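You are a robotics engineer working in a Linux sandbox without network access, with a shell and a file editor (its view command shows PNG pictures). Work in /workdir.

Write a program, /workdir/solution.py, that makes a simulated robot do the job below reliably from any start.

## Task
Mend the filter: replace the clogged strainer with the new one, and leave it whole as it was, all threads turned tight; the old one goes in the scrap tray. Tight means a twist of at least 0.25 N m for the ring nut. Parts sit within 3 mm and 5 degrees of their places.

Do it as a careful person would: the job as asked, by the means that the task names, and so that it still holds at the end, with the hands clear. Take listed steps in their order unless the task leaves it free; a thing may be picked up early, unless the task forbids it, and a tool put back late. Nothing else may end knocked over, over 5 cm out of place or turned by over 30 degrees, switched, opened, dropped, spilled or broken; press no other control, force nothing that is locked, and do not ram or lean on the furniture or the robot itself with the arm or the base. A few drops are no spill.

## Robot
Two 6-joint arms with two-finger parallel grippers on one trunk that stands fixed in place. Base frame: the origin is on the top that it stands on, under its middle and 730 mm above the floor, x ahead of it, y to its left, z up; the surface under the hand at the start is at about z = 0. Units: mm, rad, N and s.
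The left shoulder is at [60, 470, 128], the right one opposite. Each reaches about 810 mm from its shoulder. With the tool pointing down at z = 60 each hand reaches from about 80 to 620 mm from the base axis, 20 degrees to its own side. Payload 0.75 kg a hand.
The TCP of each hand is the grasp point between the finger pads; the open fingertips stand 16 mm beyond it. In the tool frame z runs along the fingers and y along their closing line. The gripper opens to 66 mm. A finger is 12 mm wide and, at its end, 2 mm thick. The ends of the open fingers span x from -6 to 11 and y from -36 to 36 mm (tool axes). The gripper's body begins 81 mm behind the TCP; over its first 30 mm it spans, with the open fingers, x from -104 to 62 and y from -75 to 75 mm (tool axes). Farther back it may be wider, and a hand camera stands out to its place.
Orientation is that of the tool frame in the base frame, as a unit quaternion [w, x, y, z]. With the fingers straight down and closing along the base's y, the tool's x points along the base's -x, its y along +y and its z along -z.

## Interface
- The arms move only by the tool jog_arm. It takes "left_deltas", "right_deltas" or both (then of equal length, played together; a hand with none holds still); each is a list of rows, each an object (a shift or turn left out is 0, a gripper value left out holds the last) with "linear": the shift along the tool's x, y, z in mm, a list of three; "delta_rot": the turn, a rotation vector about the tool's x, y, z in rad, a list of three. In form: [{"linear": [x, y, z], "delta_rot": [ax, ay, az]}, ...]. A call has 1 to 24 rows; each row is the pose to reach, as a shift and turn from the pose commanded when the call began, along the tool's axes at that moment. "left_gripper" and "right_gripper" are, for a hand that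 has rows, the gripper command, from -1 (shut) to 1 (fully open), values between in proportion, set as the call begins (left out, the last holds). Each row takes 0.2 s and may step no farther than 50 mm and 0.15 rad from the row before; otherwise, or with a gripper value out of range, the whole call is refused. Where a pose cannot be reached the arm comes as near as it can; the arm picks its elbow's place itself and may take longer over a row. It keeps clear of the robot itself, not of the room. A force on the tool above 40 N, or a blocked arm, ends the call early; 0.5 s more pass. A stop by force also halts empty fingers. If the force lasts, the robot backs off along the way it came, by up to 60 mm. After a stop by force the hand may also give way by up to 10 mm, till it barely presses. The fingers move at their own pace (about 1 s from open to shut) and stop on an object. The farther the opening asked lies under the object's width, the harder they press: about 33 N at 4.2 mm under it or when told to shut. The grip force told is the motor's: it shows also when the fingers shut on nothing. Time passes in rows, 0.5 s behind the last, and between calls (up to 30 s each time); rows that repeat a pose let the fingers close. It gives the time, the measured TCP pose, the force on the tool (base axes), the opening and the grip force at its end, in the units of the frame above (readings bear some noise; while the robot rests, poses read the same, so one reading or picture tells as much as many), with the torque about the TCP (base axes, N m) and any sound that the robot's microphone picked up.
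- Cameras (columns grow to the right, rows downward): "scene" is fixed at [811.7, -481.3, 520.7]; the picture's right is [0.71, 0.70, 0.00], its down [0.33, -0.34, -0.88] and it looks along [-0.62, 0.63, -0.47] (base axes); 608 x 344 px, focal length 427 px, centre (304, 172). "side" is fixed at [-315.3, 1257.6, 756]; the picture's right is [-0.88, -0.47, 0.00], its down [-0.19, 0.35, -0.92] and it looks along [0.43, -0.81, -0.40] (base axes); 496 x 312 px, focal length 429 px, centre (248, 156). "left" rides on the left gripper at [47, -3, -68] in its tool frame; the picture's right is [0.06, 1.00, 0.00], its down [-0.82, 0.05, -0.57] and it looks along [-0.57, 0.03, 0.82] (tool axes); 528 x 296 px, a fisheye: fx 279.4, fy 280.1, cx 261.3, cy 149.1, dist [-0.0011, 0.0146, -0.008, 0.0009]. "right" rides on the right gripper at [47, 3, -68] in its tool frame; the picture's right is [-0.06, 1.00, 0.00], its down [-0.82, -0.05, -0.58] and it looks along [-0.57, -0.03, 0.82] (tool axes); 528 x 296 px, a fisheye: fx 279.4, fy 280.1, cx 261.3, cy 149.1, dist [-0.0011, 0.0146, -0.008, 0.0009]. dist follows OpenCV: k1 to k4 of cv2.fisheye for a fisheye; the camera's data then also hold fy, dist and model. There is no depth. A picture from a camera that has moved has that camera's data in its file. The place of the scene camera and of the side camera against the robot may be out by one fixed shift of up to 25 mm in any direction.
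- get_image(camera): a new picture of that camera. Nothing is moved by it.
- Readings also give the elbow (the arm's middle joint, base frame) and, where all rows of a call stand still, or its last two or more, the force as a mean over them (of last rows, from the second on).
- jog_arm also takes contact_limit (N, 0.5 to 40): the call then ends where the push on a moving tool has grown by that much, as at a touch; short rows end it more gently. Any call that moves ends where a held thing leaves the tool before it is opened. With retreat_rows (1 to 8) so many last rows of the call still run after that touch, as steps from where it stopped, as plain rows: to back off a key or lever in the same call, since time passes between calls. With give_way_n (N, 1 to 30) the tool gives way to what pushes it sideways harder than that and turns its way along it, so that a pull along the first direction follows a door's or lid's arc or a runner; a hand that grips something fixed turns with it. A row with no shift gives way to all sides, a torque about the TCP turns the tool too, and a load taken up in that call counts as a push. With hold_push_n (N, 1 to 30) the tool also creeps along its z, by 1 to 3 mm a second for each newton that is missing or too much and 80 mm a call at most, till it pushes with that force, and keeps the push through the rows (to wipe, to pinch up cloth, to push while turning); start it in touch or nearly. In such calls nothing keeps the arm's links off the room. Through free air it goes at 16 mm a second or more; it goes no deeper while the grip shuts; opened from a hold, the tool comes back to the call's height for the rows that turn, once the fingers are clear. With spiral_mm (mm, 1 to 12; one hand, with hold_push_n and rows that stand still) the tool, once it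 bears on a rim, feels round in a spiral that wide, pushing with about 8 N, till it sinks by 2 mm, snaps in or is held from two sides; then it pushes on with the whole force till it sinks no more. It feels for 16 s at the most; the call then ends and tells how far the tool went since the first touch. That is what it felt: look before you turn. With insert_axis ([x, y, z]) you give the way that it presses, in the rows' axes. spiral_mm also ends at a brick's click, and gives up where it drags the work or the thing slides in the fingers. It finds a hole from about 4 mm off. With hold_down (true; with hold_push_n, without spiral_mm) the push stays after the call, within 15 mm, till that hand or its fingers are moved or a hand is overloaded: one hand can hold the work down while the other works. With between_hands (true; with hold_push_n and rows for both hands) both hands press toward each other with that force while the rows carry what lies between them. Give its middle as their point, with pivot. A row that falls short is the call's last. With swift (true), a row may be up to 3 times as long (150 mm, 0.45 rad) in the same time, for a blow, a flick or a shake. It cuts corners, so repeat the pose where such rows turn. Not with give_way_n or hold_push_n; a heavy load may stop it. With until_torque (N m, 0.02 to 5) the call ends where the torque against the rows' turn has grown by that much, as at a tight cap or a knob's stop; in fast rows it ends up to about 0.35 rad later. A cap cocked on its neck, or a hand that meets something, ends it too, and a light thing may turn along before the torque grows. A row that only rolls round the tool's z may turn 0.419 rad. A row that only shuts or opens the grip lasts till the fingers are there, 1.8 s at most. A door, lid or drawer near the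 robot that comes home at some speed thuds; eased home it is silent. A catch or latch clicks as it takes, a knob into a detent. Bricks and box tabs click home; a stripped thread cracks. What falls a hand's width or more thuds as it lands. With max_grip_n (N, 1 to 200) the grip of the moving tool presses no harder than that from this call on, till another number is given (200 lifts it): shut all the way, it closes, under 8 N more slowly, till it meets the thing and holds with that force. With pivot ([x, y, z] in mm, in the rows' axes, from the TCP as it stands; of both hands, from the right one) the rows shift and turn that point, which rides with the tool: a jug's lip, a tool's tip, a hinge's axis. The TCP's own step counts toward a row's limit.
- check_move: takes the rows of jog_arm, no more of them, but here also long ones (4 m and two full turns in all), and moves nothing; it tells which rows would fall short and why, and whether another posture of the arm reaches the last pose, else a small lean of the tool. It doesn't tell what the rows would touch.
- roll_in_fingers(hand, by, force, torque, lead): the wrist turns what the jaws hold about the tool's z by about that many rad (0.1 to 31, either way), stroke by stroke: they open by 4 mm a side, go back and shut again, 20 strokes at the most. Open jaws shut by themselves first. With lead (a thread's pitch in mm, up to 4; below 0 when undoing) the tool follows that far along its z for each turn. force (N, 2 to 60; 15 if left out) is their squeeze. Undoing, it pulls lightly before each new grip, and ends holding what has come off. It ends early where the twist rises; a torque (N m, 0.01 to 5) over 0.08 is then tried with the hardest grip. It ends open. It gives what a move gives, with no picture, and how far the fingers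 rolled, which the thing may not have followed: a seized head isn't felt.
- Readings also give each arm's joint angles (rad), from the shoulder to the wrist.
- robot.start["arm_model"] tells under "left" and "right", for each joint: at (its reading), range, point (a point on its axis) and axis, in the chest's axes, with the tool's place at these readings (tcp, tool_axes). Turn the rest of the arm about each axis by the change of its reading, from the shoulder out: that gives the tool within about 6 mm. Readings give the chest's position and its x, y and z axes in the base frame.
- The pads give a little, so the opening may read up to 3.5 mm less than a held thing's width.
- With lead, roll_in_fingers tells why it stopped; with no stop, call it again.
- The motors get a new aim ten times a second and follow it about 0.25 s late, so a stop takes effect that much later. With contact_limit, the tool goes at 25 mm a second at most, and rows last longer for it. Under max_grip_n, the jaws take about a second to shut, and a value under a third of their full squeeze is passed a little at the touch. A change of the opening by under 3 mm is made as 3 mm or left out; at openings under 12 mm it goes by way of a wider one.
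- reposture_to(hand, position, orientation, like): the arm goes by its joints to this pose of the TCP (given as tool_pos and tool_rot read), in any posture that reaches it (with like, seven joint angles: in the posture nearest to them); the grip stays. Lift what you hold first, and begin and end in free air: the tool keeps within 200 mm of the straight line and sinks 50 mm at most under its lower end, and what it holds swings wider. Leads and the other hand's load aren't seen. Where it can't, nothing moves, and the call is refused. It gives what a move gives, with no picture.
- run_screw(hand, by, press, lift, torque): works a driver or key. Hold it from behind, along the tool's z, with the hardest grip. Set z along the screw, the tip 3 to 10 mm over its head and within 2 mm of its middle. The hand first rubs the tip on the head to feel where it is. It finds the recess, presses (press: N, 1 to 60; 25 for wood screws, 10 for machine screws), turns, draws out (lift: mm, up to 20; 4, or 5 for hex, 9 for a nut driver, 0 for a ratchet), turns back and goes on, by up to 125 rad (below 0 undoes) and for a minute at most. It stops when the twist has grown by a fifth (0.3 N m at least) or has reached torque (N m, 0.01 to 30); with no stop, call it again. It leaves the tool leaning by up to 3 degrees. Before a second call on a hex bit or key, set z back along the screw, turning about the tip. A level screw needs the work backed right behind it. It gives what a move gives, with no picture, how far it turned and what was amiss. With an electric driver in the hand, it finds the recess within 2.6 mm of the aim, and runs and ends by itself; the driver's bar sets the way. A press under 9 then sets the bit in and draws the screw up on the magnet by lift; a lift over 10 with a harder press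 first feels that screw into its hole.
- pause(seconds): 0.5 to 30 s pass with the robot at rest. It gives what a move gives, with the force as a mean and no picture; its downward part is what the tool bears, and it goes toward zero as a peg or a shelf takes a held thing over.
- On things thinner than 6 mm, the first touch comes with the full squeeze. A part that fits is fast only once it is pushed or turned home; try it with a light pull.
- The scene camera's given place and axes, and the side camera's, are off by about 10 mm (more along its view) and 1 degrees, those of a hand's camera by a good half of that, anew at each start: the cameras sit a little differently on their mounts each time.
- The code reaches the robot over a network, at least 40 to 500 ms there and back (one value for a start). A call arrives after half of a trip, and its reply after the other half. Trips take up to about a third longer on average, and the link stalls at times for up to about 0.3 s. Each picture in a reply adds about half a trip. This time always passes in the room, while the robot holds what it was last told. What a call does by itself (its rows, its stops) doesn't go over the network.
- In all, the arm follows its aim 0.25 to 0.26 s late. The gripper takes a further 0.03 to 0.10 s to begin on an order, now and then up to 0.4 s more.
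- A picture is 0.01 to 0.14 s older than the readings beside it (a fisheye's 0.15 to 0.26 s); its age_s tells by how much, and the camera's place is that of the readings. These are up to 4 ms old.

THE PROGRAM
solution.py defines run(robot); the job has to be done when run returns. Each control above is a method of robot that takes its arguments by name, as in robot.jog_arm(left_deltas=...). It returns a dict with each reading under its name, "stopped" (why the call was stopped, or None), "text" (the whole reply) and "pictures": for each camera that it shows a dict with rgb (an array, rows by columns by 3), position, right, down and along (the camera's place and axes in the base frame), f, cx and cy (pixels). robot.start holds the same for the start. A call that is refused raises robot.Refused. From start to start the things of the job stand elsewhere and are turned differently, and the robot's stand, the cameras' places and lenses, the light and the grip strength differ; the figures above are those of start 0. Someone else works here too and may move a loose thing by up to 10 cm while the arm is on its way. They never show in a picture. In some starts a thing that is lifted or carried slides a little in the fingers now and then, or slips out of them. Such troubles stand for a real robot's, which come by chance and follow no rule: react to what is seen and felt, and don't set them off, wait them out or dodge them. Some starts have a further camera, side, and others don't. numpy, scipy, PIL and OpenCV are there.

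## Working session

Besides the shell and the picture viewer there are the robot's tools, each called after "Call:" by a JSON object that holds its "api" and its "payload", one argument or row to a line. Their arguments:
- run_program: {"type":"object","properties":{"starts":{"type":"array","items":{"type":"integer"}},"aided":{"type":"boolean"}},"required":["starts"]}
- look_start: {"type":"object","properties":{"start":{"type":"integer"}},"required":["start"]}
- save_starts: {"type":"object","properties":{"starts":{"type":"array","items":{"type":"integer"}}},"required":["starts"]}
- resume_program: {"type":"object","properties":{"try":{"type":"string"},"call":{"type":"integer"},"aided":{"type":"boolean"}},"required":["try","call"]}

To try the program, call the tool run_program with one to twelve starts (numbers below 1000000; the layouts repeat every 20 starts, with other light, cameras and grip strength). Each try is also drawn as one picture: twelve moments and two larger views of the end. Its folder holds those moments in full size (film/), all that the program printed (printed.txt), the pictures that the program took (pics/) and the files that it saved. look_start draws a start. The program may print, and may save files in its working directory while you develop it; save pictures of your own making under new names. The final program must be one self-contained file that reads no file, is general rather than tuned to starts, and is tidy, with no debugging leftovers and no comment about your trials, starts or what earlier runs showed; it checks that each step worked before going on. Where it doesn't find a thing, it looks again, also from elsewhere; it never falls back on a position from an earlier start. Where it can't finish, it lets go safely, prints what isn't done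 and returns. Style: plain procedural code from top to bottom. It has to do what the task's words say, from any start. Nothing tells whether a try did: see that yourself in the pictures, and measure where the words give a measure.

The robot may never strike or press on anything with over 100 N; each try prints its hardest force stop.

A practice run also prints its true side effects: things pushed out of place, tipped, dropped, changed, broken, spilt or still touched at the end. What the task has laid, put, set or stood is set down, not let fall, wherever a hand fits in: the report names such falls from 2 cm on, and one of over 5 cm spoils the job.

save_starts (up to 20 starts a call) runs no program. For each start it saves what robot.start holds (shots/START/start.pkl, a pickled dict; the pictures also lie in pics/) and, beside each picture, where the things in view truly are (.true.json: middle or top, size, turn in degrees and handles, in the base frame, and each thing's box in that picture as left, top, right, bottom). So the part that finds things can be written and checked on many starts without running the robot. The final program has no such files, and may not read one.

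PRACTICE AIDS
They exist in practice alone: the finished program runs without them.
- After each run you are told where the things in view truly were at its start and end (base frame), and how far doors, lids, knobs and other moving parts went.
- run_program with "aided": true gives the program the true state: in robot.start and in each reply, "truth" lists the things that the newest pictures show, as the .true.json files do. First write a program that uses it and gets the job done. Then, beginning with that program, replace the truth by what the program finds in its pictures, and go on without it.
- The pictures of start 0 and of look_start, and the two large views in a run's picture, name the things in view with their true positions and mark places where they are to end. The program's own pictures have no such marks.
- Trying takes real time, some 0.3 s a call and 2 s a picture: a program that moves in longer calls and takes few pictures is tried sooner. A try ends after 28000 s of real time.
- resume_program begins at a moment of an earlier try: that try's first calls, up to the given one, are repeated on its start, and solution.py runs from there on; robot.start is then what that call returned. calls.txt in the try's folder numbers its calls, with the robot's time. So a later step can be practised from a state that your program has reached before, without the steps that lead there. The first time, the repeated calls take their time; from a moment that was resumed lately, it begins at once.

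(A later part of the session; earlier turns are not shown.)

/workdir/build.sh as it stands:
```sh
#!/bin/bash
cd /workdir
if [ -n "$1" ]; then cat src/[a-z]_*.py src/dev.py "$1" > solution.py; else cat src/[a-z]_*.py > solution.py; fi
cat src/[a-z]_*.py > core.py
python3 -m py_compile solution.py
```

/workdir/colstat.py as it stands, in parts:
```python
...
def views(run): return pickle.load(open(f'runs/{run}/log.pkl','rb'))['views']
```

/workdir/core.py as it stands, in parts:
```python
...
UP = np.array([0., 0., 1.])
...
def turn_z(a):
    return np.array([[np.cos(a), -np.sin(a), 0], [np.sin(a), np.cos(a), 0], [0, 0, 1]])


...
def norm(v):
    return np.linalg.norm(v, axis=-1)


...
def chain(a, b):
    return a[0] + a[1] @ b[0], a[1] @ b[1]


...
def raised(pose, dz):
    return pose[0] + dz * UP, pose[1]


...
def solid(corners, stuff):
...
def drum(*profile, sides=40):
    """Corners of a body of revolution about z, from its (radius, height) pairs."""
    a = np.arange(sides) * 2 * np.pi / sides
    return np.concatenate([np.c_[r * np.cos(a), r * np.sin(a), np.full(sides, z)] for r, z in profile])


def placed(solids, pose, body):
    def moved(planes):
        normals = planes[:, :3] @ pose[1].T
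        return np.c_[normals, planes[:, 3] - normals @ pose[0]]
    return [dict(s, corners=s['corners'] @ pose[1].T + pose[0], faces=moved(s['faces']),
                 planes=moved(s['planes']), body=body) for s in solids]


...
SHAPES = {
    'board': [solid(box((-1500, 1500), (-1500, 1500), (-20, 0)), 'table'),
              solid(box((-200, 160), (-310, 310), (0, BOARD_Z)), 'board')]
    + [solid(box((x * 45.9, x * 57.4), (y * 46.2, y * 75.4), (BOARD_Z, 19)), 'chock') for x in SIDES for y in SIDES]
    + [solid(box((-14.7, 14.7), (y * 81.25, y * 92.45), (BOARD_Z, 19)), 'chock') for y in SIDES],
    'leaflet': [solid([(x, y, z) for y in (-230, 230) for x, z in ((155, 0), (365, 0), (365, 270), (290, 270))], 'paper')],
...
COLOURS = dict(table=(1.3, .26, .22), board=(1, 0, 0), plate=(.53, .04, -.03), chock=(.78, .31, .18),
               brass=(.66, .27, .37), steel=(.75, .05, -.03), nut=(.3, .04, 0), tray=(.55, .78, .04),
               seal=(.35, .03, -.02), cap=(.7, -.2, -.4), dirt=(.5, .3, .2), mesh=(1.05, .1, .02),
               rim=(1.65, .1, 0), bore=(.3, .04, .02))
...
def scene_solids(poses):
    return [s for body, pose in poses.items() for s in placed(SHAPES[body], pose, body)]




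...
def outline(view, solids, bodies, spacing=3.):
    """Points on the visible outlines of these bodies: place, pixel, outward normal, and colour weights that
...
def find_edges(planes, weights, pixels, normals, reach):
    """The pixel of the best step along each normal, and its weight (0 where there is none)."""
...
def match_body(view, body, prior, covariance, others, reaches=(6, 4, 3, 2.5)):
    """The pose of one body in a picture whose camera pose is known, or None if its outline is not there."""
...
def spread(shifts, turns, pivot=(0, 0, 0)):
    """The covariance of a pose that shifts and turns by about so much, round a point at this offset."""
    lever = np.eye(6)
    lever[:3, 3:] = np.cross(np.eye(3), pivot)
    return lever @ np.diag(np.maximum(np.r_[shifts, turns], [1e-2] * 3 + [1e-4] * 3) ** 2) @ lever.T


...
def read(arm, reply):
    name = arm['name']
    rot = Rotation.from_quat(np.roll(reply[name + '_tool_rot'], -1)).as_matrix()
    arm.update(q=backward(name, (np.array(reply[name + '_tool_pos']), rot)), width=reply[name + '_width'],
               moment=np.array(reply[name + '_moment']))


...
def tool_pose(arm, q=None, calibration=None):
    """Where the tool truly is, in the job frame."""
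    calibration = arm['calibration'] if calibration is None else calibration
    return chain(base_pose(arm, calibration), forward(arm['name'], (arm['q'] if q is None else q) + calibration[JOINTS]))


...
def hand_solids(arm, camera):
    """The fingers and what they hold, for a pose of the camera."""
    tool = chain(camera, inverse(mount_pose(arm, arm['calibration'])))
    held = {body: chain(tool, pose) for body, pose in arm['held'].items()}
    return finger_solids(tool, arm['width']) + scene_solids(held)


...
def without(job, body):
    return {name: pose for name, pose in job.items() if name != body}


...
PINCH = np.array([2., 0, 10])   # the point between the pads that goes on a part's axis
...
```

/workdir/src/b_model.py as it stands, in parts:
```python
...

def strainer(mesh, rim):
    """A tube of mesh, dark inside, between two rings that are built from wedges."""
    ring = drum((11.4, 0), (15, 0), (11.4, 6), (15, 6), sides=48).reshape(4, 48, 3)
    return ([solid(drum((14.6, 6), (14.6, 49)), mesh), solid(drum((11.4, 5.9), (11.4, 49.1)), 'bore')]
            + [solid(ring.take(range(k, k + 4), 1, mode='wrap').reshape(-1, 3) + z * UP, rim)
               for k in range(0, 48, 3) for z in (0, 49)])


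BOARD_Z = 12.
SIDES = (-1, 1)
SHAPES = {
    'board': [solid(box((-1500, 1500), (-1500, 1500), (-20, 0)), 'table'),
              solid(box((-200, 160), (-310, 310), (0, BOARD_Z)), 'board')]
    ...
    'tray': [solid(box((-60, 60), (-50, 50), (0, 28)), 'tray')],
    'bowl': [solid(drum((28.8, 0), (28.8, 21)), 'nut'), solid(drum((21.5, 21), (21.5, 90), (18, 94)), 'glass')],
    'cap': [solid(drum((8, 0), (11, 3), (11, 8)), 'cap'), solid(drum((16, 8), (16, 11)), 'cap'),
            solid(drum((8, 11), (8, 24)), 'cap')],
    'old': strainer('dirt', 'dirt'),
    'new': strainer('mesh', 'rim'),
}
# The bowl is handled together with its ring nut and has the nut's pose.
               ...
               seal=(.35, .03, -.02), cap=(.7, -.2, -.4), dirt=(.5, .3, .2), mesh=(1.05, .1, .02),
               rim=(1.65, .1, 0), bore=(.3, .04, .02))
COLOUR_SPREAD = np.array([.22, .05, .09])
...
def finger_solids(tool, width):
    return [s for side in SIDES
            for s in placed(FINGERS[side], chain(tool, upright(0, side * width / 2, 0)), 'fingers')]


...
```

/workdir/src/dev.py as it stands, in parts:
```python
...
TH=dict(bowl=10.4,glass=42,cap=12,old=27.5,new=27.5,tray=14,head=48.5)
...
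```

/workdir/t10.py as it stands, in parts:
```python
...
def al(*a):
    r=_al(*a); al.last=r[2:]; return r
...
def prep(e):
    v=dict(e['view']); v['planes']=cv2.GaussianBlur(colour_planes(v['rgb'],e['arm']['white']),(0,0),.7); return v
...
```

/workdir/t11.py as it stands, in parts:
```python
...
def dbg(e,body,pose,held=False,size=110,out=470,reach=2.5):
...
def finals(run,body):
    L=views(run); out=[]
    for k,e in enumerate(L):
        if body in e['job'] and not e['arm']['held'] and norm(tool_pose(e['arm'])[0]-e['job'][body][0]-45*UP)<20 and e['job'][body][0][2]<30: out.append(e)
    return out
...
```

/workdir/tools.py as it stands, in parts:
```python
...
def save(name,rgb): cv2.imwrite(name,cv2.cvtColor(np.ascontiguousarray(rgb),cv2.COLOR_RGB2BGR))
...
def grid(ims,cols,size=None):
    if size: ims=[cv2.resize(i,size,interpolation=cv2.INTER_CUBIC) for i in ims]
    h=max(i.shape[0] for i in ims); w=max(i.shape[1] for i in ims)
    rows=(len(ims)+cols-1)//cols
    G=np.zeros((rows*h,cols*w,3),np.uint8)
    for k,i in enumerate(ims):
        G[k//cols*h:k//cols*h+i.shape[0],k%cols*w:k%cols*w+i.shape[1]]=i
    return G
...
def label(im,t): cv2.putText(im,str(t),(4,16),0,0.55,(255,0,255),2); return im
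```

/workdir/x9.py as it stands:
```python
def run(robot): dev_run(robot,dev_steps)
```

View /workdir/v/a.png

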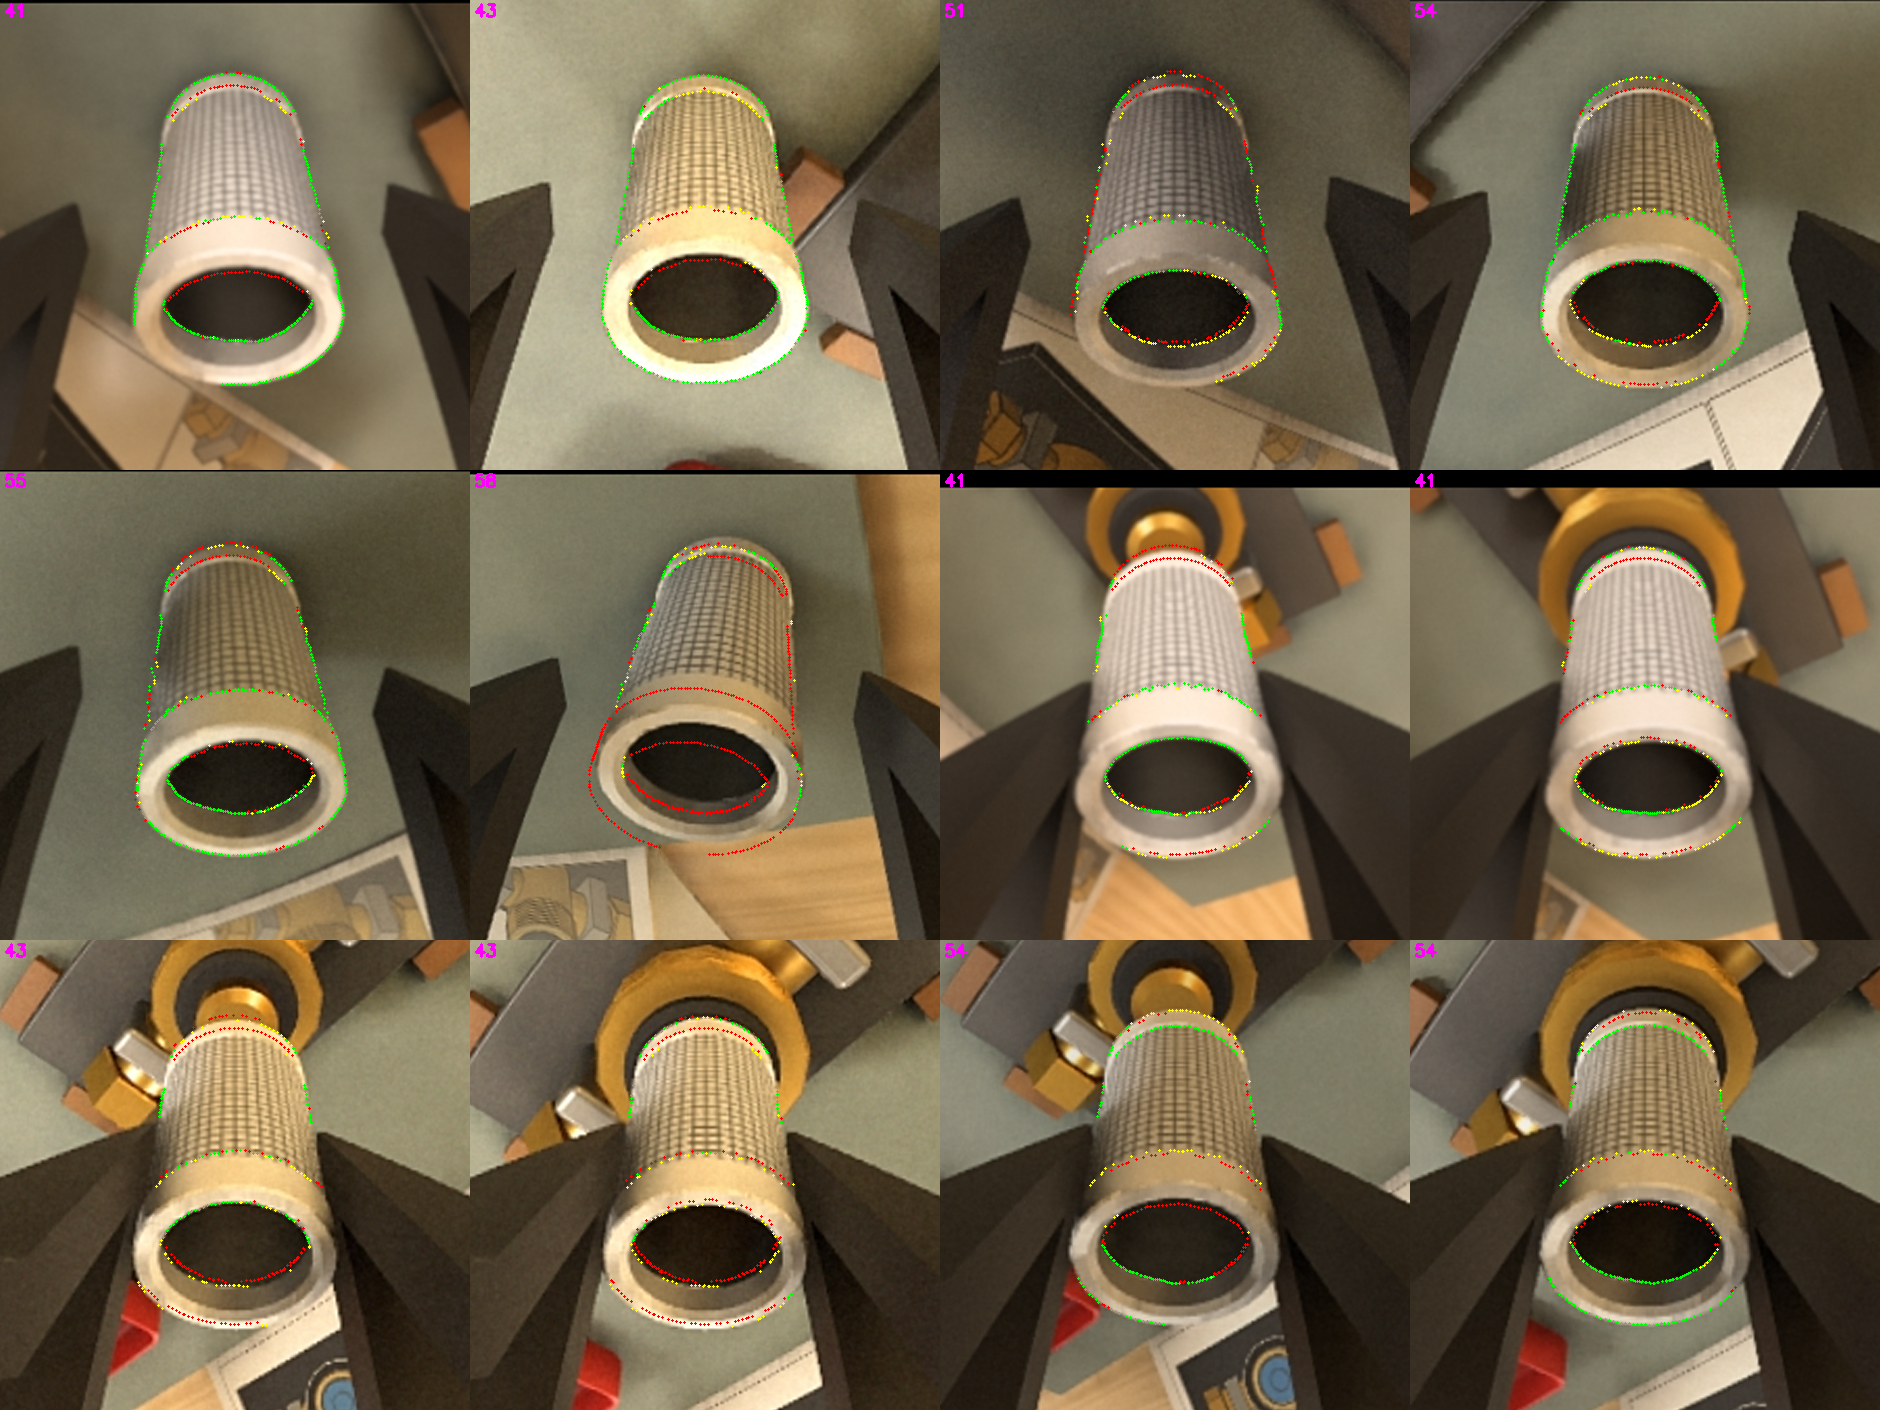

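```bash
cd /workdir && cat > t12.py <<'E'
from t11 import *
import core
RUNS=[f'015_start{n}' for n in (41,43,51,54,55,58)]
def mk(rb,d,ro,rm):
    ring = drum((rb, 0), (ro, 0), (rb, d), (ro, d), sides=48).reshape(4, 48, 3)
    return ([solid(drum((rm, d), (rm, 55-d)), 'mesh'), solid(drum((rb, d-.1), (rb, 55.1-d)), 'bore')]
            + [solid(ring.take(range(k, k + 4), 1, mode='wrap').reshape(-1, 3) + z * UP, 'rim') for k in range(0, 48, 3) for z in (0, 55-d)])
E_=[finals(r,'new')[0] for r in RUNS]
COLOURS['rim']=(1.3,.11,.02)
for rb,d,ro,rm in [(11.4,6,15,14.6),(11.8,6,15,14.6),(12.1,6,15,14.6),(11.8,5.5,15,14.6),(11.8,6.5,15,14.6),(11.8,6,14.8,14.6),(11.8,6,15.2,14.6),(11.8,6,15,14.3)]:
    SHAPES['new']=mk(rb,d,ro,rm); out=[]
    for e in E_:
        v=prep(e); job=without(e['job'],'new'); others=scene_solids(job)+hand_solids(e['arm'],v['camera'])
        r=match_body(v,'new',e['job']['new'],spread((5,5,1),(0,0,0)),others,(16,10,6,4,3,2.5))
        out.append('%.2f'%al.last[1]+('' if r is None else str((r[0]-e['job']['new'][0]).round(1))))
    print(rb,d,ro,rm,*out)
E
python3 t12.py
```

```text
11.4 6 15 14.6 0.80[ 0.1  0.2 -0.1] 0.73[-0.1 -0.2 -0.3] 0.63[0.2 0.4 0.4] 0.83[ 0.2 -0.3  0.5] 0.81[ 0.6 -0.2 -0.1] 0.71[-1.1  1.1 -1.7]
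11.8 6 15 14.6 0.85[ 0.   0.1 -0.5] 0.79[-0.1 -0.3 -0.8] 0.72[0.1 0.4 0.1] 0.91[ 0.1 -0.3  0.4] 0.80[ 0.4 -0.  -0.2] 0.83[-0.8  1.1 -1.9]
12.1 6 15 14.6 0.76[ 0.2  0.4 -0.8] 0.76[ 0.1 -0.6 -1.3] 0.75[ 0.3  0.7 -0.3] 0.90[ 0.2 -0.3  0.3] 0.77[ 0.4 -0.1 -0.2] 0.74[-0.2  1.  -2.3]
11.8 5.5 15 14.6 0.79[ 0.2  0.3 -1.1] 0.77[ 0.  -0.5 -1.3] 0.71[ 0.5  0.7 -0.7] 0.82[ 0.2 -0.3 -0.1] 0.69[ 0.4 -0.1 -0.6] 0.73[-0.5  1.  -2.4]
11.8 6.5 15 14.6 0.85[ 0.1  0.2 -0.1] 0.82[-0.1 -0.2 -0.3] 0.68[0.2 0.4 0.5] 0.85[ 0.2 -0.3  0.5] 0.82[ 0.6 -0.1 -0.1] 0.74[-0.9  1.1 -1.8]
11.8 6 14.8 14.6 0.81[-0.2 -0.2 -0.1] 0.76[-0.1 -0.2 -0.7] 0.71[-0.3  0.2  0.5] 0.85[-0.1  0.   0.8] 0.78[-0.2  0.4  0.3] 0.78[-1.1  1.2 -1.6]
11.8 6 15.2 14.6 0.81[ 0.4  0.5 -0.8] 0.82[ 0.1 -0.6 -1.2] 0.70[ 0.4  0.7 -0.1] 0.86[ 0.5 -0.6 -0.1] 0.80[ 0.9 -0.4 -0.6] 0.80[-0.6  1.  -2.2]
11.8 6 15 14.3 0.79[ 0.   0.  -0.5] 0.78[-0.2 -0.  -0.5] 0.75[-0.   0.4  0.2] 0.90[-0.1 -0.1  0.6] 0.79[ 0.2  0.1 -0.1] 0.79[-1.   1.2 -1.7]
```

```bash
cd /workdir && sed -i "s/ring = drum((11.4, 0), (15, 0), (11.4, 6), (15, 6), sides=48)/ring = drum((11.8, 0), (15, 0), (11.8, 6.2), (15, 6.2), sides=48)/; s/solid(drum((14.6, 6), (14.6, 49)), mesh), solid(drum((11.4, 5.9), (11.4, 49.1)), 'bore')/solid(drum((14.5, 6.2), (14.5, 48.8)), mesh), solid(drum((11.8, 6.1), (11.8, 48.9)), 'bore')/; s/for z in (0, 49)\])/for z in (0, 48.8)])/; s/rim=(1.65, .1, 0)/rim=(1.3, .11, .02)/" src/b_model.py && ./build.sh x9.py && cat > t13.py <<'E'
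from t11 import *
ims=[]
for body,size in (('cap',60),('bowl',130),('old',80)):
  for n in (41,43,51):
    L=[e for e in views(f'015_start{n}') if body in e['arm']['held']]
    for e in (L[0],L[2]) if n==41 and body!='old' else L[:2] if n==41 else (L[2 if len(L)>2 and n==43 else 0],):
        ims.append(tools.label(dbg(e,body,chain(tool_pose(e['arm']),e['arm']['held'][body]),size=size,out=400),n))
tools.save('v/a.png',tools.grid(ims,4))
E
python3 t13.py
```

```text
(no output)
```

View /workdir/v/a.png

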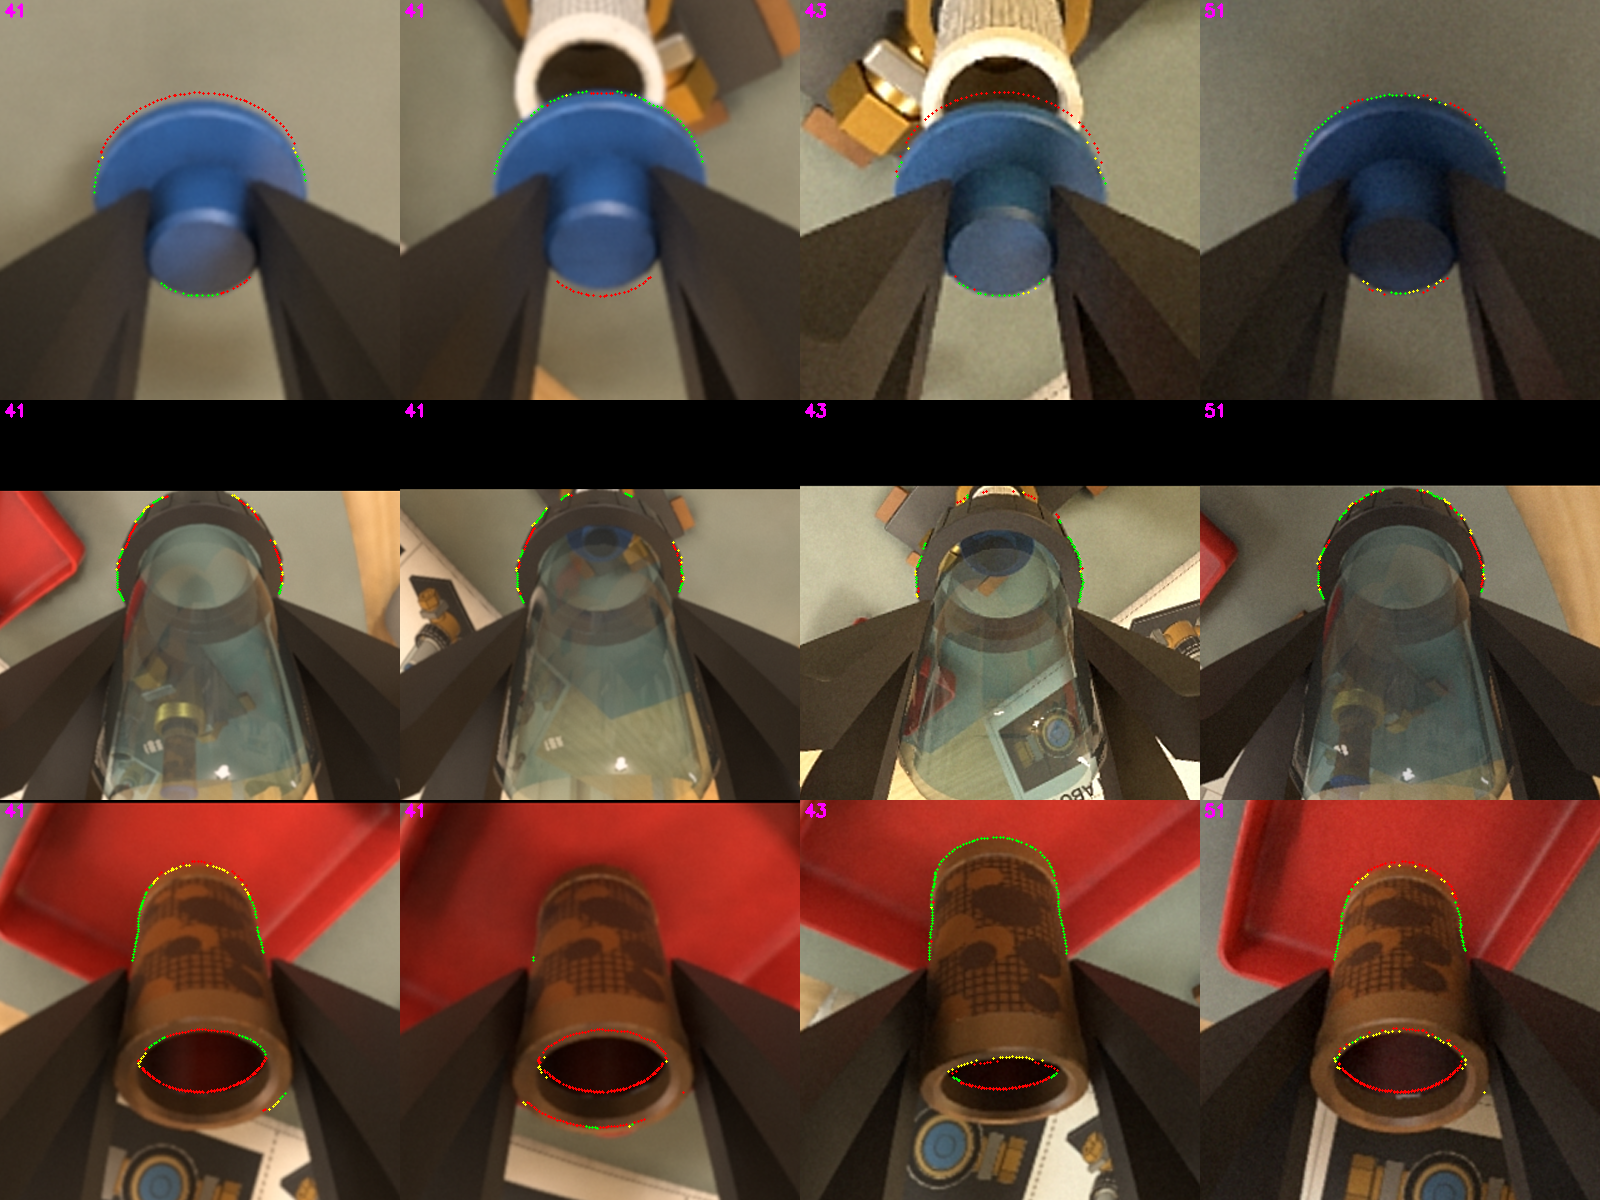

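```bash
cd /workdir && cat > t14.py <<'E'
from t11 import *
import core
from scipy.optimize import least_squares
RUNS=[f'015_start{n}' for n in (41,43,51,54,55,58)]
Es=[]
for r in RUNS:
    for e in views(r):
        if 'cap' in e['job'] and not e['arm']['held'] and e['view']['placed'] and not ('bowl' in e['job'] and norm(e['job']['bowl'][0][:2])<5) and norm(tool_pose(e['arm'])[0]-e['job']['cap'][0])<110: Es.append(e)
print(len(Es))
def mk(p):
    r1,z1,r2,z2,rk,zk=p
    return [solid(drum((8, 0), (11, 3), (11, z1)), 'cap'), solid(drum((r1, z1), (r2, z2)), 'cap'), solid(drum((rk, z2), (rk, zk)), 'cap')]
def resid(p):
    SHAPES['cap']=mk(p); ms=[];sh=[];dp=[]
    for e in Es:
        v=prep(e); job=without(e['job'],'cap'); others=scene_solids(job)+hand_solids(e['arm'],v['camera'])
        r=match_body(v,'cap',e['job']['cap'],spread((1,1,1),(0,0,0)),others); sh.append(al.last[1])
        if r is None: continue
        P,px,nr,w=outline(v,others+placed(SHAPES['cap'],r,'cap'),('cap',),2.)
        ed,st=find_edges(v['planes'],w,px,nr,2.5); miss=((px-ed)*nr).sum(1); ms.append(np.mean(np.minimum(miss[st>0]**2,2)))
        dp.append((r[0]-e['job']['cap'][0])@turn_z(np.arctan2(*(-tool_pose(e['arm'])[1][1::-1,0]))))
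    print(p,'share %.2f rms %.2f'%(np.mean(sh),np.sqrt(np.mean(ms))),np.mean(dp,0).round(2),len(ms))
for p in [(16,8,16,11,8,24),(15.5,8,15.5,11,8,24),(15.5,8,16,11,8,24),(15,8,15,11,8,24),(15.5,8,15.5,11,8,23.5),(15.5,8,15.5,11,7.5,24),(15.5,8,15.5,10.5,7.7,24),(15.5,8.5,15.5,11,7.7,24)]: resid(p)
E
python3 t14.py
```

```text
39
(16, 8, 16, 11, 8, 24) share 0.79 rms 0.48 [ 0.36 -0.08  0.23] 39
(15.5, 8, 15.5, 11, 8, 24) share 0.72 rms 0.60 [-0.54  0.05  1.13] 38
(15.5, 8, 16, 11, 8, 24) share 0.83 rms 0.53 [-0.22 -0.06  0.35] 39
(15, 8, 15, 11, 8, 24) share 0.57 rms 0.52 [-0.59  0.1   0.35] 23
(15.5, 8, 15.5, 11, 8, 23.5) share 0.76 rms 0.60 [-0.53 -0.03  1.11] 39
(15.5, 8, 15.5, 11, 7.5, 24) share 0.78 rms 0.60 [-0.6  -0.03  1.24] 39
(15.5, 8, 15.5, 10.5, 7.7, 24) share 0.68 rms 0.62 [-0.42 -0.05  0.89] 39
(15.5, 8.5, 15.5, 11, 7.7, 24) share 0.75 rms 0.61 [-0.76 -0.03  1.08] 39
```

```bash
cd /workdir && sed -i 's/^for p in \[(16,8,16,11,8,24).*/for p in [(16,8.5,16,11,8,24),(16,8.5,16,11,7.7,23.7),(15.8,8.3,16,11,7.8,23.7),(16,8.8,16,11.5,7.8,24),(15.6,8,16.1,10.7,7.8,23.7),(16,8,16,10.5,7.8,23.5)]: resid(p)/' t14.py && python3 t14.py
```

```text
39
(16, 8.5, 16, 11, 8, 24) share 0.81 rms 0.52 [ 0.14 -0.07  0.23] 39
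(16, 8.5, 16, 11, 7.7, 23.7) share 0.95 rms 0.44 [ 0.14 -0.08  0.18] 39
(15.8, 8.3, 16, 11, 7.8, 23.7) share 0.93 rms 0.45 [-0.03 -0.07  0.3 ] 39
(16, 8.8, 16, 11.5, 7.8, 24) share 0.95 rms 0.42 [ 0.18 -0.08 -0.25] 39
(15.6, 8, 16.1, 10.7, 7.8, 23.7) share 0.92 rms 0.48 [-0.07 -0.07  0.29] 39
(16, 8, 16, 10.5, 7.8, 23.5) share 0.86 rms 0.52 [ 0.25 -0.08  0.51] 39
```

```bash
cd /workdir && python3 - <<'E'
p='src/b_model.py'; s=open(p).read()
old=s[s.index("    'cap': [solid(drum((8, 0)"):s.index("    'old': strainer")]
s=s.replace(old,"""    'cap': [solid(drum((8, 0), (11, 3), (11, 8.6)), 'cap'), solid(drum((15.9, 8.6), (16, 11.2)), 'cap'),
            solid(drum((7.7, 11.2), (7.7, 23.8)), 'cap')],
""")
s=s.replace("solid(drum((28.8, 0), (28.8, 21)), 'nut')","solid(drum((28.6, 0), (28.6, 21)), 'nut')")
open(p,'w').write(s)
E
./build.sh x9.py; cat > t15.py <<'E'
from t11 import *
import sys
TN=dict(bowl='ring nut',cap='swirl cap',old='clogged strainer',new='strainer'); TH=dict(bowl=10.4,cap=12,old=27.5,new=27.5)
np.set_printoptions(suppress=True,precision=1,floatmode='fixed',sign=' ')
def run(RUNS,bodies):
 for body in bodies:
  for r in RUNS:
    k=0
    for e in views(r):
        if body not in e['arm']['held']: continue
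        k+=1
        if k%2==0: continue
        arm=e['arm']; v=prep(e); tool=tool_pose(arm); prior=chain(tool,arm['held'][body])
        axes=np.kron(np.eye(2),tool[1]); doubt=axes@spread((3,.4,3),(.005,.05,.005),PINCH-arm['held'][body][0])@axes.T
        pose=match_body(v,body,prior,doubt,scene_solids(e['job'])+finger_solids(tool,arm['width']),(12,8,5,3,2.5))
        H=turn_z(np.arctan2(*(-tool[1][1::-1,0]))); o=e['truth'][TN[body]]; T=np.array(o['centre'])-e['F']
        c=lambda p:((p[0]+p[1][:,2]*TH[body])-T)@H
        print(body,r[-2:],al.last[0],'%.2f'%al.last[1],'prior-T',c(prior),'tilt',np.degrees(prior[1][:,2]@H)[:1],o['tilt'],*(() if pose is None else ('seen-T',c(pose),np.degrees(pose[1][:,2]@H)[:1],'dfoot',(pose[0]-prior[0])@H)))
if __name__=='__main__': run([f'015_start{n}' for n in (41,43,51,54,55,58)],('new','cap','bowl','old'))
E
python3 t15.py
```

```text
new 41 253 0.90 prior-T [-0.9 -0.7 -0.7] tilt [-0.6] 1 seen-T [-0.1 -0.6 -0.5] [-1.3] dfoot [ 1.1 -0.0  0.2]
new 43 215 0.95 prior-T [-1.0 -0.4 -0.0] tilt [-0.1] 0 seen-T [-0.4 -0.4  0.7] [-0.6] dfoot [ 0.8  0.0  0.7]
new 54 216 0.93 prior-T [ 0.9 -0.3 -0.1] tilt [-0.5] 0 seen-T [-0.5 -0.2  1.0] [-1.0] dfoot [-1.2  0.0  1.1]
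cap 41 85 0.91 prior-T [-0.3  0.9 -1.0] tilt [-1.2] 1 seen-T [ 0.5  0.9 -1.1] [-1.1] dfoot [ 0.8 -0.0 -0.1]
cap 41 87 0.97 prior-T [ 0.5 -0.1 -0.5] tilt [-0.4] 1 seen-T [ 0.0 -0.1 -0.9] [-1.5] dfoot [-0.3  0.0 -0.4]
cap 43 73 1.00 prior-T [-0.1 -0.2 -0.8] tilt [-0.3] 0 seen-T [-0.2 -0.1 -0.3] [-0.0] dfoot [-0.2  0.1  0.5]
cap 43 72 0.99 prior-T [-1.3  0.2  0.7] tilt [ 0.2] 0 seen-T [-0.1  0.2  0.5] [ 0.1] dfoot [ 1.2 -0.0 -0.2]
cap 51 89 0.98 prior-T [-0.0  0.0 -0.9] tilt [-1.1] 1 seen-T [-0.1 -0.1 -1.0] [-0.5] dfoot [-0.2 -0.2 -0.1]
cap 54 82 1.00 prior-T [ 1.3  0.1 -0.4] tilt [-0.7] 1 seen-T [ 1.0  0.2 -0.2] [-0.2] dfoot [-0.5  0.1  0.2]
cap 54 74 1.00 prior-T [ 0.4  0.4  0.1] tilt [ 0.0] 0 seen-T [ 0.4  0.5 -0.5] [ 0.2] dfoot [-0.0  0.0 -0.6]
cap 55 62 1.00 prior-T [ 1.2 -0.4 -1.0] tilt [-1.0] 1 seen-T [ 1.2 -0.5  0.1] [-0.8] dfoot [-0.1 -0.2  1.0]
cap 58 95 1.00 prior-T [ 0.7 -0.1 -0.4] tilt [-0.7] 1 seen-T [ 0.4 -0.1  0.0] [-0.5] dfoot [-0.3  0.0  0.4]
bowl 41 90 0.98 prior-T [-0.1 -0.1 -0.6] tilt [ 0.2] 0 seen-T [-1.8  0.1  0.9] [-2.9] dfoot [-1.2  0.2  1.6]
bowl 41 65 0.97 prior-T [ 0.3  0.2  0.2] tilt [-0.5] 0 seen-T [-1.0  0.2  1.8] [-2.4] dfoot [-1.0  0.1  1.6]
bowl 43 90 0.98 prior-T [ 0.0  0.5 -0.3] tilt [-0.6] 1 seen-T [-1.3 -0.3  1.8] [-3.5] dfoot [-0.8 -0.8  2.2]
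bowl 43 77 0.93 prior-T [-1.9  0.4  0.6] tilt [ 0.6] 1 seen-T [-1.6  0.1  2.5] [-2.5] dfoot [ 0.9 -0.3  1.9]
bowl 51 95 0.96 prior-T [ 0.3  0.1 -0.7] tilt [-0.1] 1 seen-T [-1.1  0.3  1.2] [-2.6] dfoot [-1.0  0.2  1.9]
bowl 54 88 0.97 prior-T [-0.7  0.2 -0.2] tilt [-0.7] 1 seen-T [-1.4 -0.3  2.1] [-3.7] dfoot [-0.2 -0.5  2.3]
bowl 55 45 0.83 prior-T [ 0.3 -0.6 -0.3] tilt [-0.6] 1 seen-T [-0.6  0.2  1.6] [-0.6] dfoot [-0.9  0.8  1.8]
bowl 58 95 1.00 prior-T [ 0.8 -0.6 -0.1] tilt [-0.5] 0 seen-T [-0.6 -0.1  2.1] [-3.2] dfoot [-0.9  0.5  2.2]
old 41 129 0.49 prior-T [-0.3 -0.7 -0.4] tilt [-1.1] 1
old 43 161 0.71 prior-T [ 0.5 -0.7 -0.2] tilt [ 0.1] 0 seen-T [-0.6 -0.8  0.6] [-1.9] dfoot [-0.0 -0.1  0.9]
old 51 178 0.72 prior-T [-1.2  0.3 -0.5] tilt [-0.9] 1 seen-T [-1.6  0.2  1.5] [-2.2] dfoot [ 0.3 -0.1  2.1]
old 54 192 0.69 prior-T [ 0.1 -0.3 -3.7] tilt [-0.2] 0 seen-T [-0.6 -0.3 -0.1] [-1.2] dfoot [-0.3 -0.1  3.5]
old 55 117 0.38 prior-T [ 0.4 -0.1 -0.0] tilt [-1.0] 1
old 58 161 0.69 prior-T [-0.8 -0.6 -0.3] tilt [ 0.1] 1 seen-T [-0.8 -0.6 -0.3] [-0.9] dfoot [ 0.5  0.1  0.0]
```

```bash
cd /workdir && cat > t16.py <<'E'
from t11 import *
np.set_printoptions(suppress=True,precision=1,floatmode='fixed',sign=' ')
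RUNS=[f'015_start{n}' for n in (41,43,51,54,55,58)]
Hs=[];Ss=[]
for r in RUNS:
    L=views(r); Hs+=[e for e in L if 'bowl' in e['arm']['held']][::2]
    Ss+=[e for e in L if 'bowl' in e['job'] and e['job']['bowl'][0][2]<30 and not e['arm']['held'] and norm(tool_pose(e['arm'])[0]-e['job']['bowl'][0])<190 and norm((tool_pose(e['arm'])[0]-e['job']['bowl'][0])[:2])<50]
print(len(Hs),len(Ss))
for prof in [((28.6,0),(28.6,21)),((27.5,0),(28.6,21)),((27.5,0),(28.6,2),(28.6,19),(27.5,21)),((28.2,0),(28.2,21)),((27,0),(28.6,4),(28.6,21)),((27.8,0),(28.3,21)),((27,0),(28.6,4),(28.6,17),(27,21))]:
    SHAPES['bowl'][0]=solid(drum(*prof),'nut'); A=[];B=[]
    for e in Hs:
        arm=e['arm']; v=prep(e); tool=tool_pose(arm); prior=chain(tool,arm['held']['bowl'])
        axes=np.kron(np.eye(2),tool[1]); doubt=axes@spread((3,.4,3),(.005,.05,.005),PINCH-arm['held']['bowl'][0])@axes.T
        pose=match_body(v,'bowl',prior,doubt,scene_solids(e['job'])+finger_solids(tool,arm['width']),(12,8,5,3,2.5))
        H=turn_z(np.arctan2(*(-tool[1][1::-1,0])))
        if pose: A.append(np.r_[(pose[0]-prior[0])@H,np.degrees((pose[1]-prior[1])[:,2]@H)[0],al.last[1]*10])
    for e in Ss:
        v=prep(e); job=without(e['job'],'bowl'); others=scene_solids(job)+hand_solids(e['arm'],v['camera']); tool=tool_pose(e['arm'])
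        r=match_body(v,'bowl',e['job']['bowl'],spread((5,5,1.5),(0,0,0)),others); H=turn_z(np.arctan2(*(-tool[1][1::-1,0])))
        T=np.array(e['truth']['ring nut']['centre'])-e['F']-10.4*UP
        if r: B.append(np.r_[(r[0]-T)@H,al.last[1]*10])
    print(prof,np.mean(A,0),np.std(A,0),len(A),'|',np.mean(B,0),np.std(B,0),len(B))
E
python3 t16.py
```

```text
8 15
((28.6, 0), (28.6, 21)) [-0.6  0.0  1.9 -2.4  9.5] [ 0.6  0.5  0.3  1.0  0.5] 8 | [-1.4 -0.1  0.8  9.5] [ 0.5  0.3  0.4  0.5] 14
((27.5, 0), (28.6, 21)) [-2.0  0.0  1.8  0.5  9.1] [ 0.7  0.5  0.3  0.6  0.4] 8 | [-2.4 -0.1  0.9  9.5] [ 0.5  0.4  0.5  0.5] 14
((27.5, 0), (28.6, 2), (28.6, 19), (27.5, 21)) [-1.4  0.0  3.7 -0.5  9.4] [ 0.6  0.5  0.2  0.3  0.5] 8 | [-1.9 -0.1  1.3  9.2] [ 0.6  0.3  0.8  0.6] 13
((28.2, 0), (28.2, 21)) [-1.4  0.0  3.1 -2.3  9.5] [ 0.7  0.5  0.4  1.2  0.4] 8 | [-1.8 -0.1  1.2  8.5] [ 0.6  0.3  0.7  0.6] 12
((27, 0), (28.6, 4), (28.6, 21)) [-1.4  0.0  1.8 -0.6  9.5] [ 0.6  0.5  0.2  0.3  0.4] 8 | [-2.4 -0.0  0.9  9.8] [ 0.5  0.3  0.4  0.2] 14
((27.8, 0), (28.3, 21)) [-1.7  0.1  2.8 -1.1  9.3] [ 0.7  0.6  0.3  0.7  0.8] 8 | [-2.2 -0.1  1.1  8.7] [ 0.6  0.4  0.6  0.9] 13
((27, 0), (28.6, 4), (28.6, 17), (27, 21)) [-2.1 -0.0  5.2  0.5  8.5] [ 0.7  0.6  0.3  0.4  0.3] 8 | [-2.4 -0.0  1.1  7.7] [ 0.7  0.4  1.3  0.6] 12
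```

```bash
cd /workdir && sed -i 's/^for prof in .*/for prof in [((29,0),(29,21)),((28.3,0),(29.1,3),(29.1,21)),((29,0),(29.3,21)),((28.3,-1),(29,2),(29,21)),((28.5,0),(29.3,2),(29.3,20.5)),((28,0),(29,1),(29,21.5))]:/' t16.py && python3 t16.py
```

```text
8 15
((29, 0), (29, 21)) [ 0.1  0.0  0.7 -2.5  9.7] [ 0.7  0.4  0.3  1.0  0.1] 8 | [-0.8 -0.0 -0.2  9.8] [ 0.6  0.3  0.4  0.3] 15
((28.3, 0), (29.1, 3), (29.1, 21)) [-0.3  0.0  0.3 -1.1  9.4] [ 0.6  0.4  0.3  0.4  0.6] 8 | [-1.2 -0.0 -0.4  9.9] [ 0.5  0.3  0.5  0.2] 15
((29, 0), (29.3, 21)) [ 0.3 -0.0 -0.3 -1.7  9.4] [ 0.7  0.4  0.3  0.6  0.5] 8 | [-0.5 -0.0 -1.1  9.8] [ 0.6  0.3  0.5  0.4] 15
((28.3, -1), (29, 2), (29, 21)) [-0.3  0.0  0.6 -1.5  9.6] [ 0.6  0.4  0.3  0.7  0.3] 8 | [-1.1 -0.0 -0.1  9.9] [ 0.5  0.3  0.4  0.2] 15
((28.5, 0), (29.3, 2), (29.3, 20.5)) [ 0.2 -0.0  0.2 -1.3  9.4] [ 0.6  0.4  0.3  0.4  0.6] 8 | [-0.7 -0.0 -0.7  9.9] [ 0.5  0.3  0.5  0.2] 15
((28, 0), (29, 1), (29, 21.5)) [ 0.0  0.0  0.2 -2.3  9.5] [ 0.6  0.4  0.3  0.9  0.4] 8 | [-0.9 -0.0 -0.5  9.8] [ 0.6  0.3  0.5  0.3] 15
```

```bash
cd /workdir && python3 - <<'E'
p='src/b_model.py'; s=open(p).read()
s=s.replace("solid(drum((28.6, 0), (28.6, 21)), 'nut')","solid(drum((28.5, 0), (29.1, 2), (29.1, 21)), 'nut')")
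s=s.replace("""    'old': strainer('dirt', 'dirt'),
    'new': strainer('mesh', 'rim'),
""","""    'old': [solid(drum((14.8, 0), (14.8, 55)), 'dirt')],
    'new': [solid(drum((14.5, 6.2), (14.5, 48.8)), 'mesh'), solid(drum((11.8, 6.1), (11.8, 48.9)), 'bore')]
    + [solid(RIM.take(range(k, k + 4), 1, mode='wrap').reshape(-1, 3) + z * UP, 'rim')
       for k in range(0, 48, 3) for z in (0, 48.8)],
""")
old=s[s.index("def strainer(mesh, rim)"):s.index("BOARD_Z = 12.")]
s=s.replace(old,"")
s=s.replace("SIDES = (-1, 1)\n","SIDES = (-1, 1)\nRIM = drum((11.8, 0), (15, 0), (11.8, 6.2), (15, 6.2), sides=48).reshape(4, 48, 3)  # is cut into convex wedges\n")
open(p,'w').write(s)
E
./build.sh x9.py; cat > t17.py <<'E'
from t11 import *
np.set_printoptions(suppress=True,precision=1,floatmode='fixed',sign=' ')
TN=dict(bowl='ring nut',cap='swirl cap',old='clogged strainer',new='strainer'); TH=dict(bowl=10.4,cap=12,old=27.5,new=27.5)
for n in (41,43,54,55):
    L=views(f'015_start{n}')
    for k,e in enumerate(L):
        if e['arm']['held'] or not e['view']['placed']: continue
        top=next((b for b in ('bowl','cap','old','new') if b in e['job'] and norm(e['job'][b][0][:2])<5),None)
        tool=tool_pose(e['arm'])
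        if top is None or not 30<norm(tool[0][:2])<90: continue
        v=prep(e); others=scene_solids(without(e['job'],top))+hand_solids(e['arm'],v['camera']); out=[]
        T=e['truth'][TN[top]]['centre'][2]-TH[top]
        for dz in (0,5,-5):
            r=match_body(v,top,raised(e['job'][top],dz),spread((.5,.5,4),(.005,.005,0)),others,(10,6,4,3,2.5))
            out.append('%s %.2f'%('None' if r is None else '%.1f'%(r[0][2]-T),al.last[1]))
        print(n,k,top,T,tool[0].round(),al.last[0],out)
E
python3 t17.py
```

```text
41 7 bowl 56.6 [-28.0 -63.0 114.0] 71 ['0.2 0.97', '0.3 0.97', '0.1 0.99']
41 9 bowl 63.6 [-31.0 -63.0 125.0] 61 ['0.1 0.92', '0.2 0.91', '-0.0 0.94']
41 10 bowl 63.6 [-20.0 -36.0 222.0] 31 ['-0.9 1.00', '-0.3 1.00', '-1.4 1.00']
41 16 cap 120.0 [-18.0 -37.0 192.0] 87 ['-0.1 1.00', '0.0 1.00', '-0.2 1.00']
41 22 old 73.5 [-18.0 -38.0 177.0] 113 ['0.0 0.96', '0.1 0.96', '-0.0 0.96']
41 33 new 73.5 [-17.0 -34.0 181.0] 181 ['0.1 0.91', '0.1 0.91', '0.0 0.91']
41 39 cap 120.0 [-17.0 -35.0 192.0] 85 ['-0.4 1.00', '-0.3 0.99', '-0.5 1.00']
41 45 bowl 63.6 [-19.0 -33.0 224.0] 33 ['-0.6 1.00', '-0.1 1.00', '-1.3 1.00']
41 46 bowl 63.6 [-32.0 -62.0 122.0] 71 ['-0.0 0.99', '0.1 0.97', '-0.1 0.99']
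41 48 bowl 56.6 [-34.0 -61.0 127.0] 67 ['0.1 1.00', '0.2 1.00', '0.1 1.00']
43 8 bowl 56.6 [-43.0  54.0 118.0] 63 ['0.7 0.93', '0.8 0.94', '0.7 0.93']
43 10 bowl 63.6 [-42.0  53.0 129.0] 61 ['-0.1 0.90', '-0.1 0.91', '-0.2 0.87']
43 11 bowl 63.6 [-24.0  33.0 226.0] 38 ['-1.3 0.93', '-1.0 0.90', '-1.9 0.90']
43 17 cap 120.0 [-25.0  33.0 191.0] 75 ['-0.1 1.00', '-0.0 1.00', '-0.2 1.00']
43 23 old 73.5 [-20.0 -38.0 167.0] 121 ['0.2 0.96', '0.2 0.97', '0.2 0.96']
43 34 new 73.5 [-24.0  31.0 178.0] 133 ['0.0 0.74', '0.1 0.76', '-0.1 0.74']
43 40 cap 120.0 [-22.0  29.0 191.0] 78 ['1.1 1.00', '1.2 1.00', '1.0 1.00']
43 46 bowl 63.6 [-24.0  32.0 228.0] 37 ['0.3 0.86', '0.9 0.86', '-0.1 0.88']
43 47 bowl 63.6 [-43.0  55.0 124.0] 63 ['0.2 0.86', '0.3 0.86', '0.0 0.84']
43 49 bowl 56.6 [-43.0  53.0 128.0] 59 ['0.8 0.95', '0.9 0.95', '0.6 0.92']
54 7 bowl 56.6 [-41.0  55.0 118.0] 62 ['0.6 0.84', '0.7 0.84', '0.5 0.84']
54 9 bowl 63.6 [-44.0  54.0 122.0] 60 ['-0.2 0.87', '-0.1 0.90', '-0.2 0.87']
54 10 bowl 63.6 [-23.0  31.0 226.0] 39 ['-0.5 0.93', '-0.3 0.93', '-1.0 0.95']
54 16 cap 120.0 [-24.0  31.0 192.0] 78 ['-0.2 0.97', '-0.1 0.98', '-0.3 0.97']
54 22 old 73.5 [-20.0 -37.0 171.0] 128 ['0.4 0.98', '0.4 0.98', '0.3 0.98']
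54 33 new 73.5 [-25.0  33.0 177.0] 174 ['0.2 0.98', '0.2 0.98', '0.1 0.97']
54 39 cap 120.0 [-25.0  31.0 194.0] 79 ['0.4 1.00', '0.5 1.00', '0.3 1.00']
55 7 bowl 56.6 [-27.0 -63.0 115.0] 67 ['0.5 0.98', '0.5 0.98', '0.5 0.99']
55 9 bowl 63.6 [-30.0 -62.0 128.0] 66 ['-0.6 0.97', '-0.6 0.97', '-0.7 0.97']
55 10 bowl 63.6 [-18.0 -36.0 223.0] 18 ['-1.2 1.00', '-0.7 1.00', '-1.9 1.00']
55 16 cap 120.0 [-19.0 -37.0 190.0] 89 ['0.1 0.99', '0.1 0.98', '0.0 0.98']
55 22 old 73.5 [-17.0 -39.0 175.0] 126 ['0.4 0.97', '0.5 0.96', '0.4 0.97']
```

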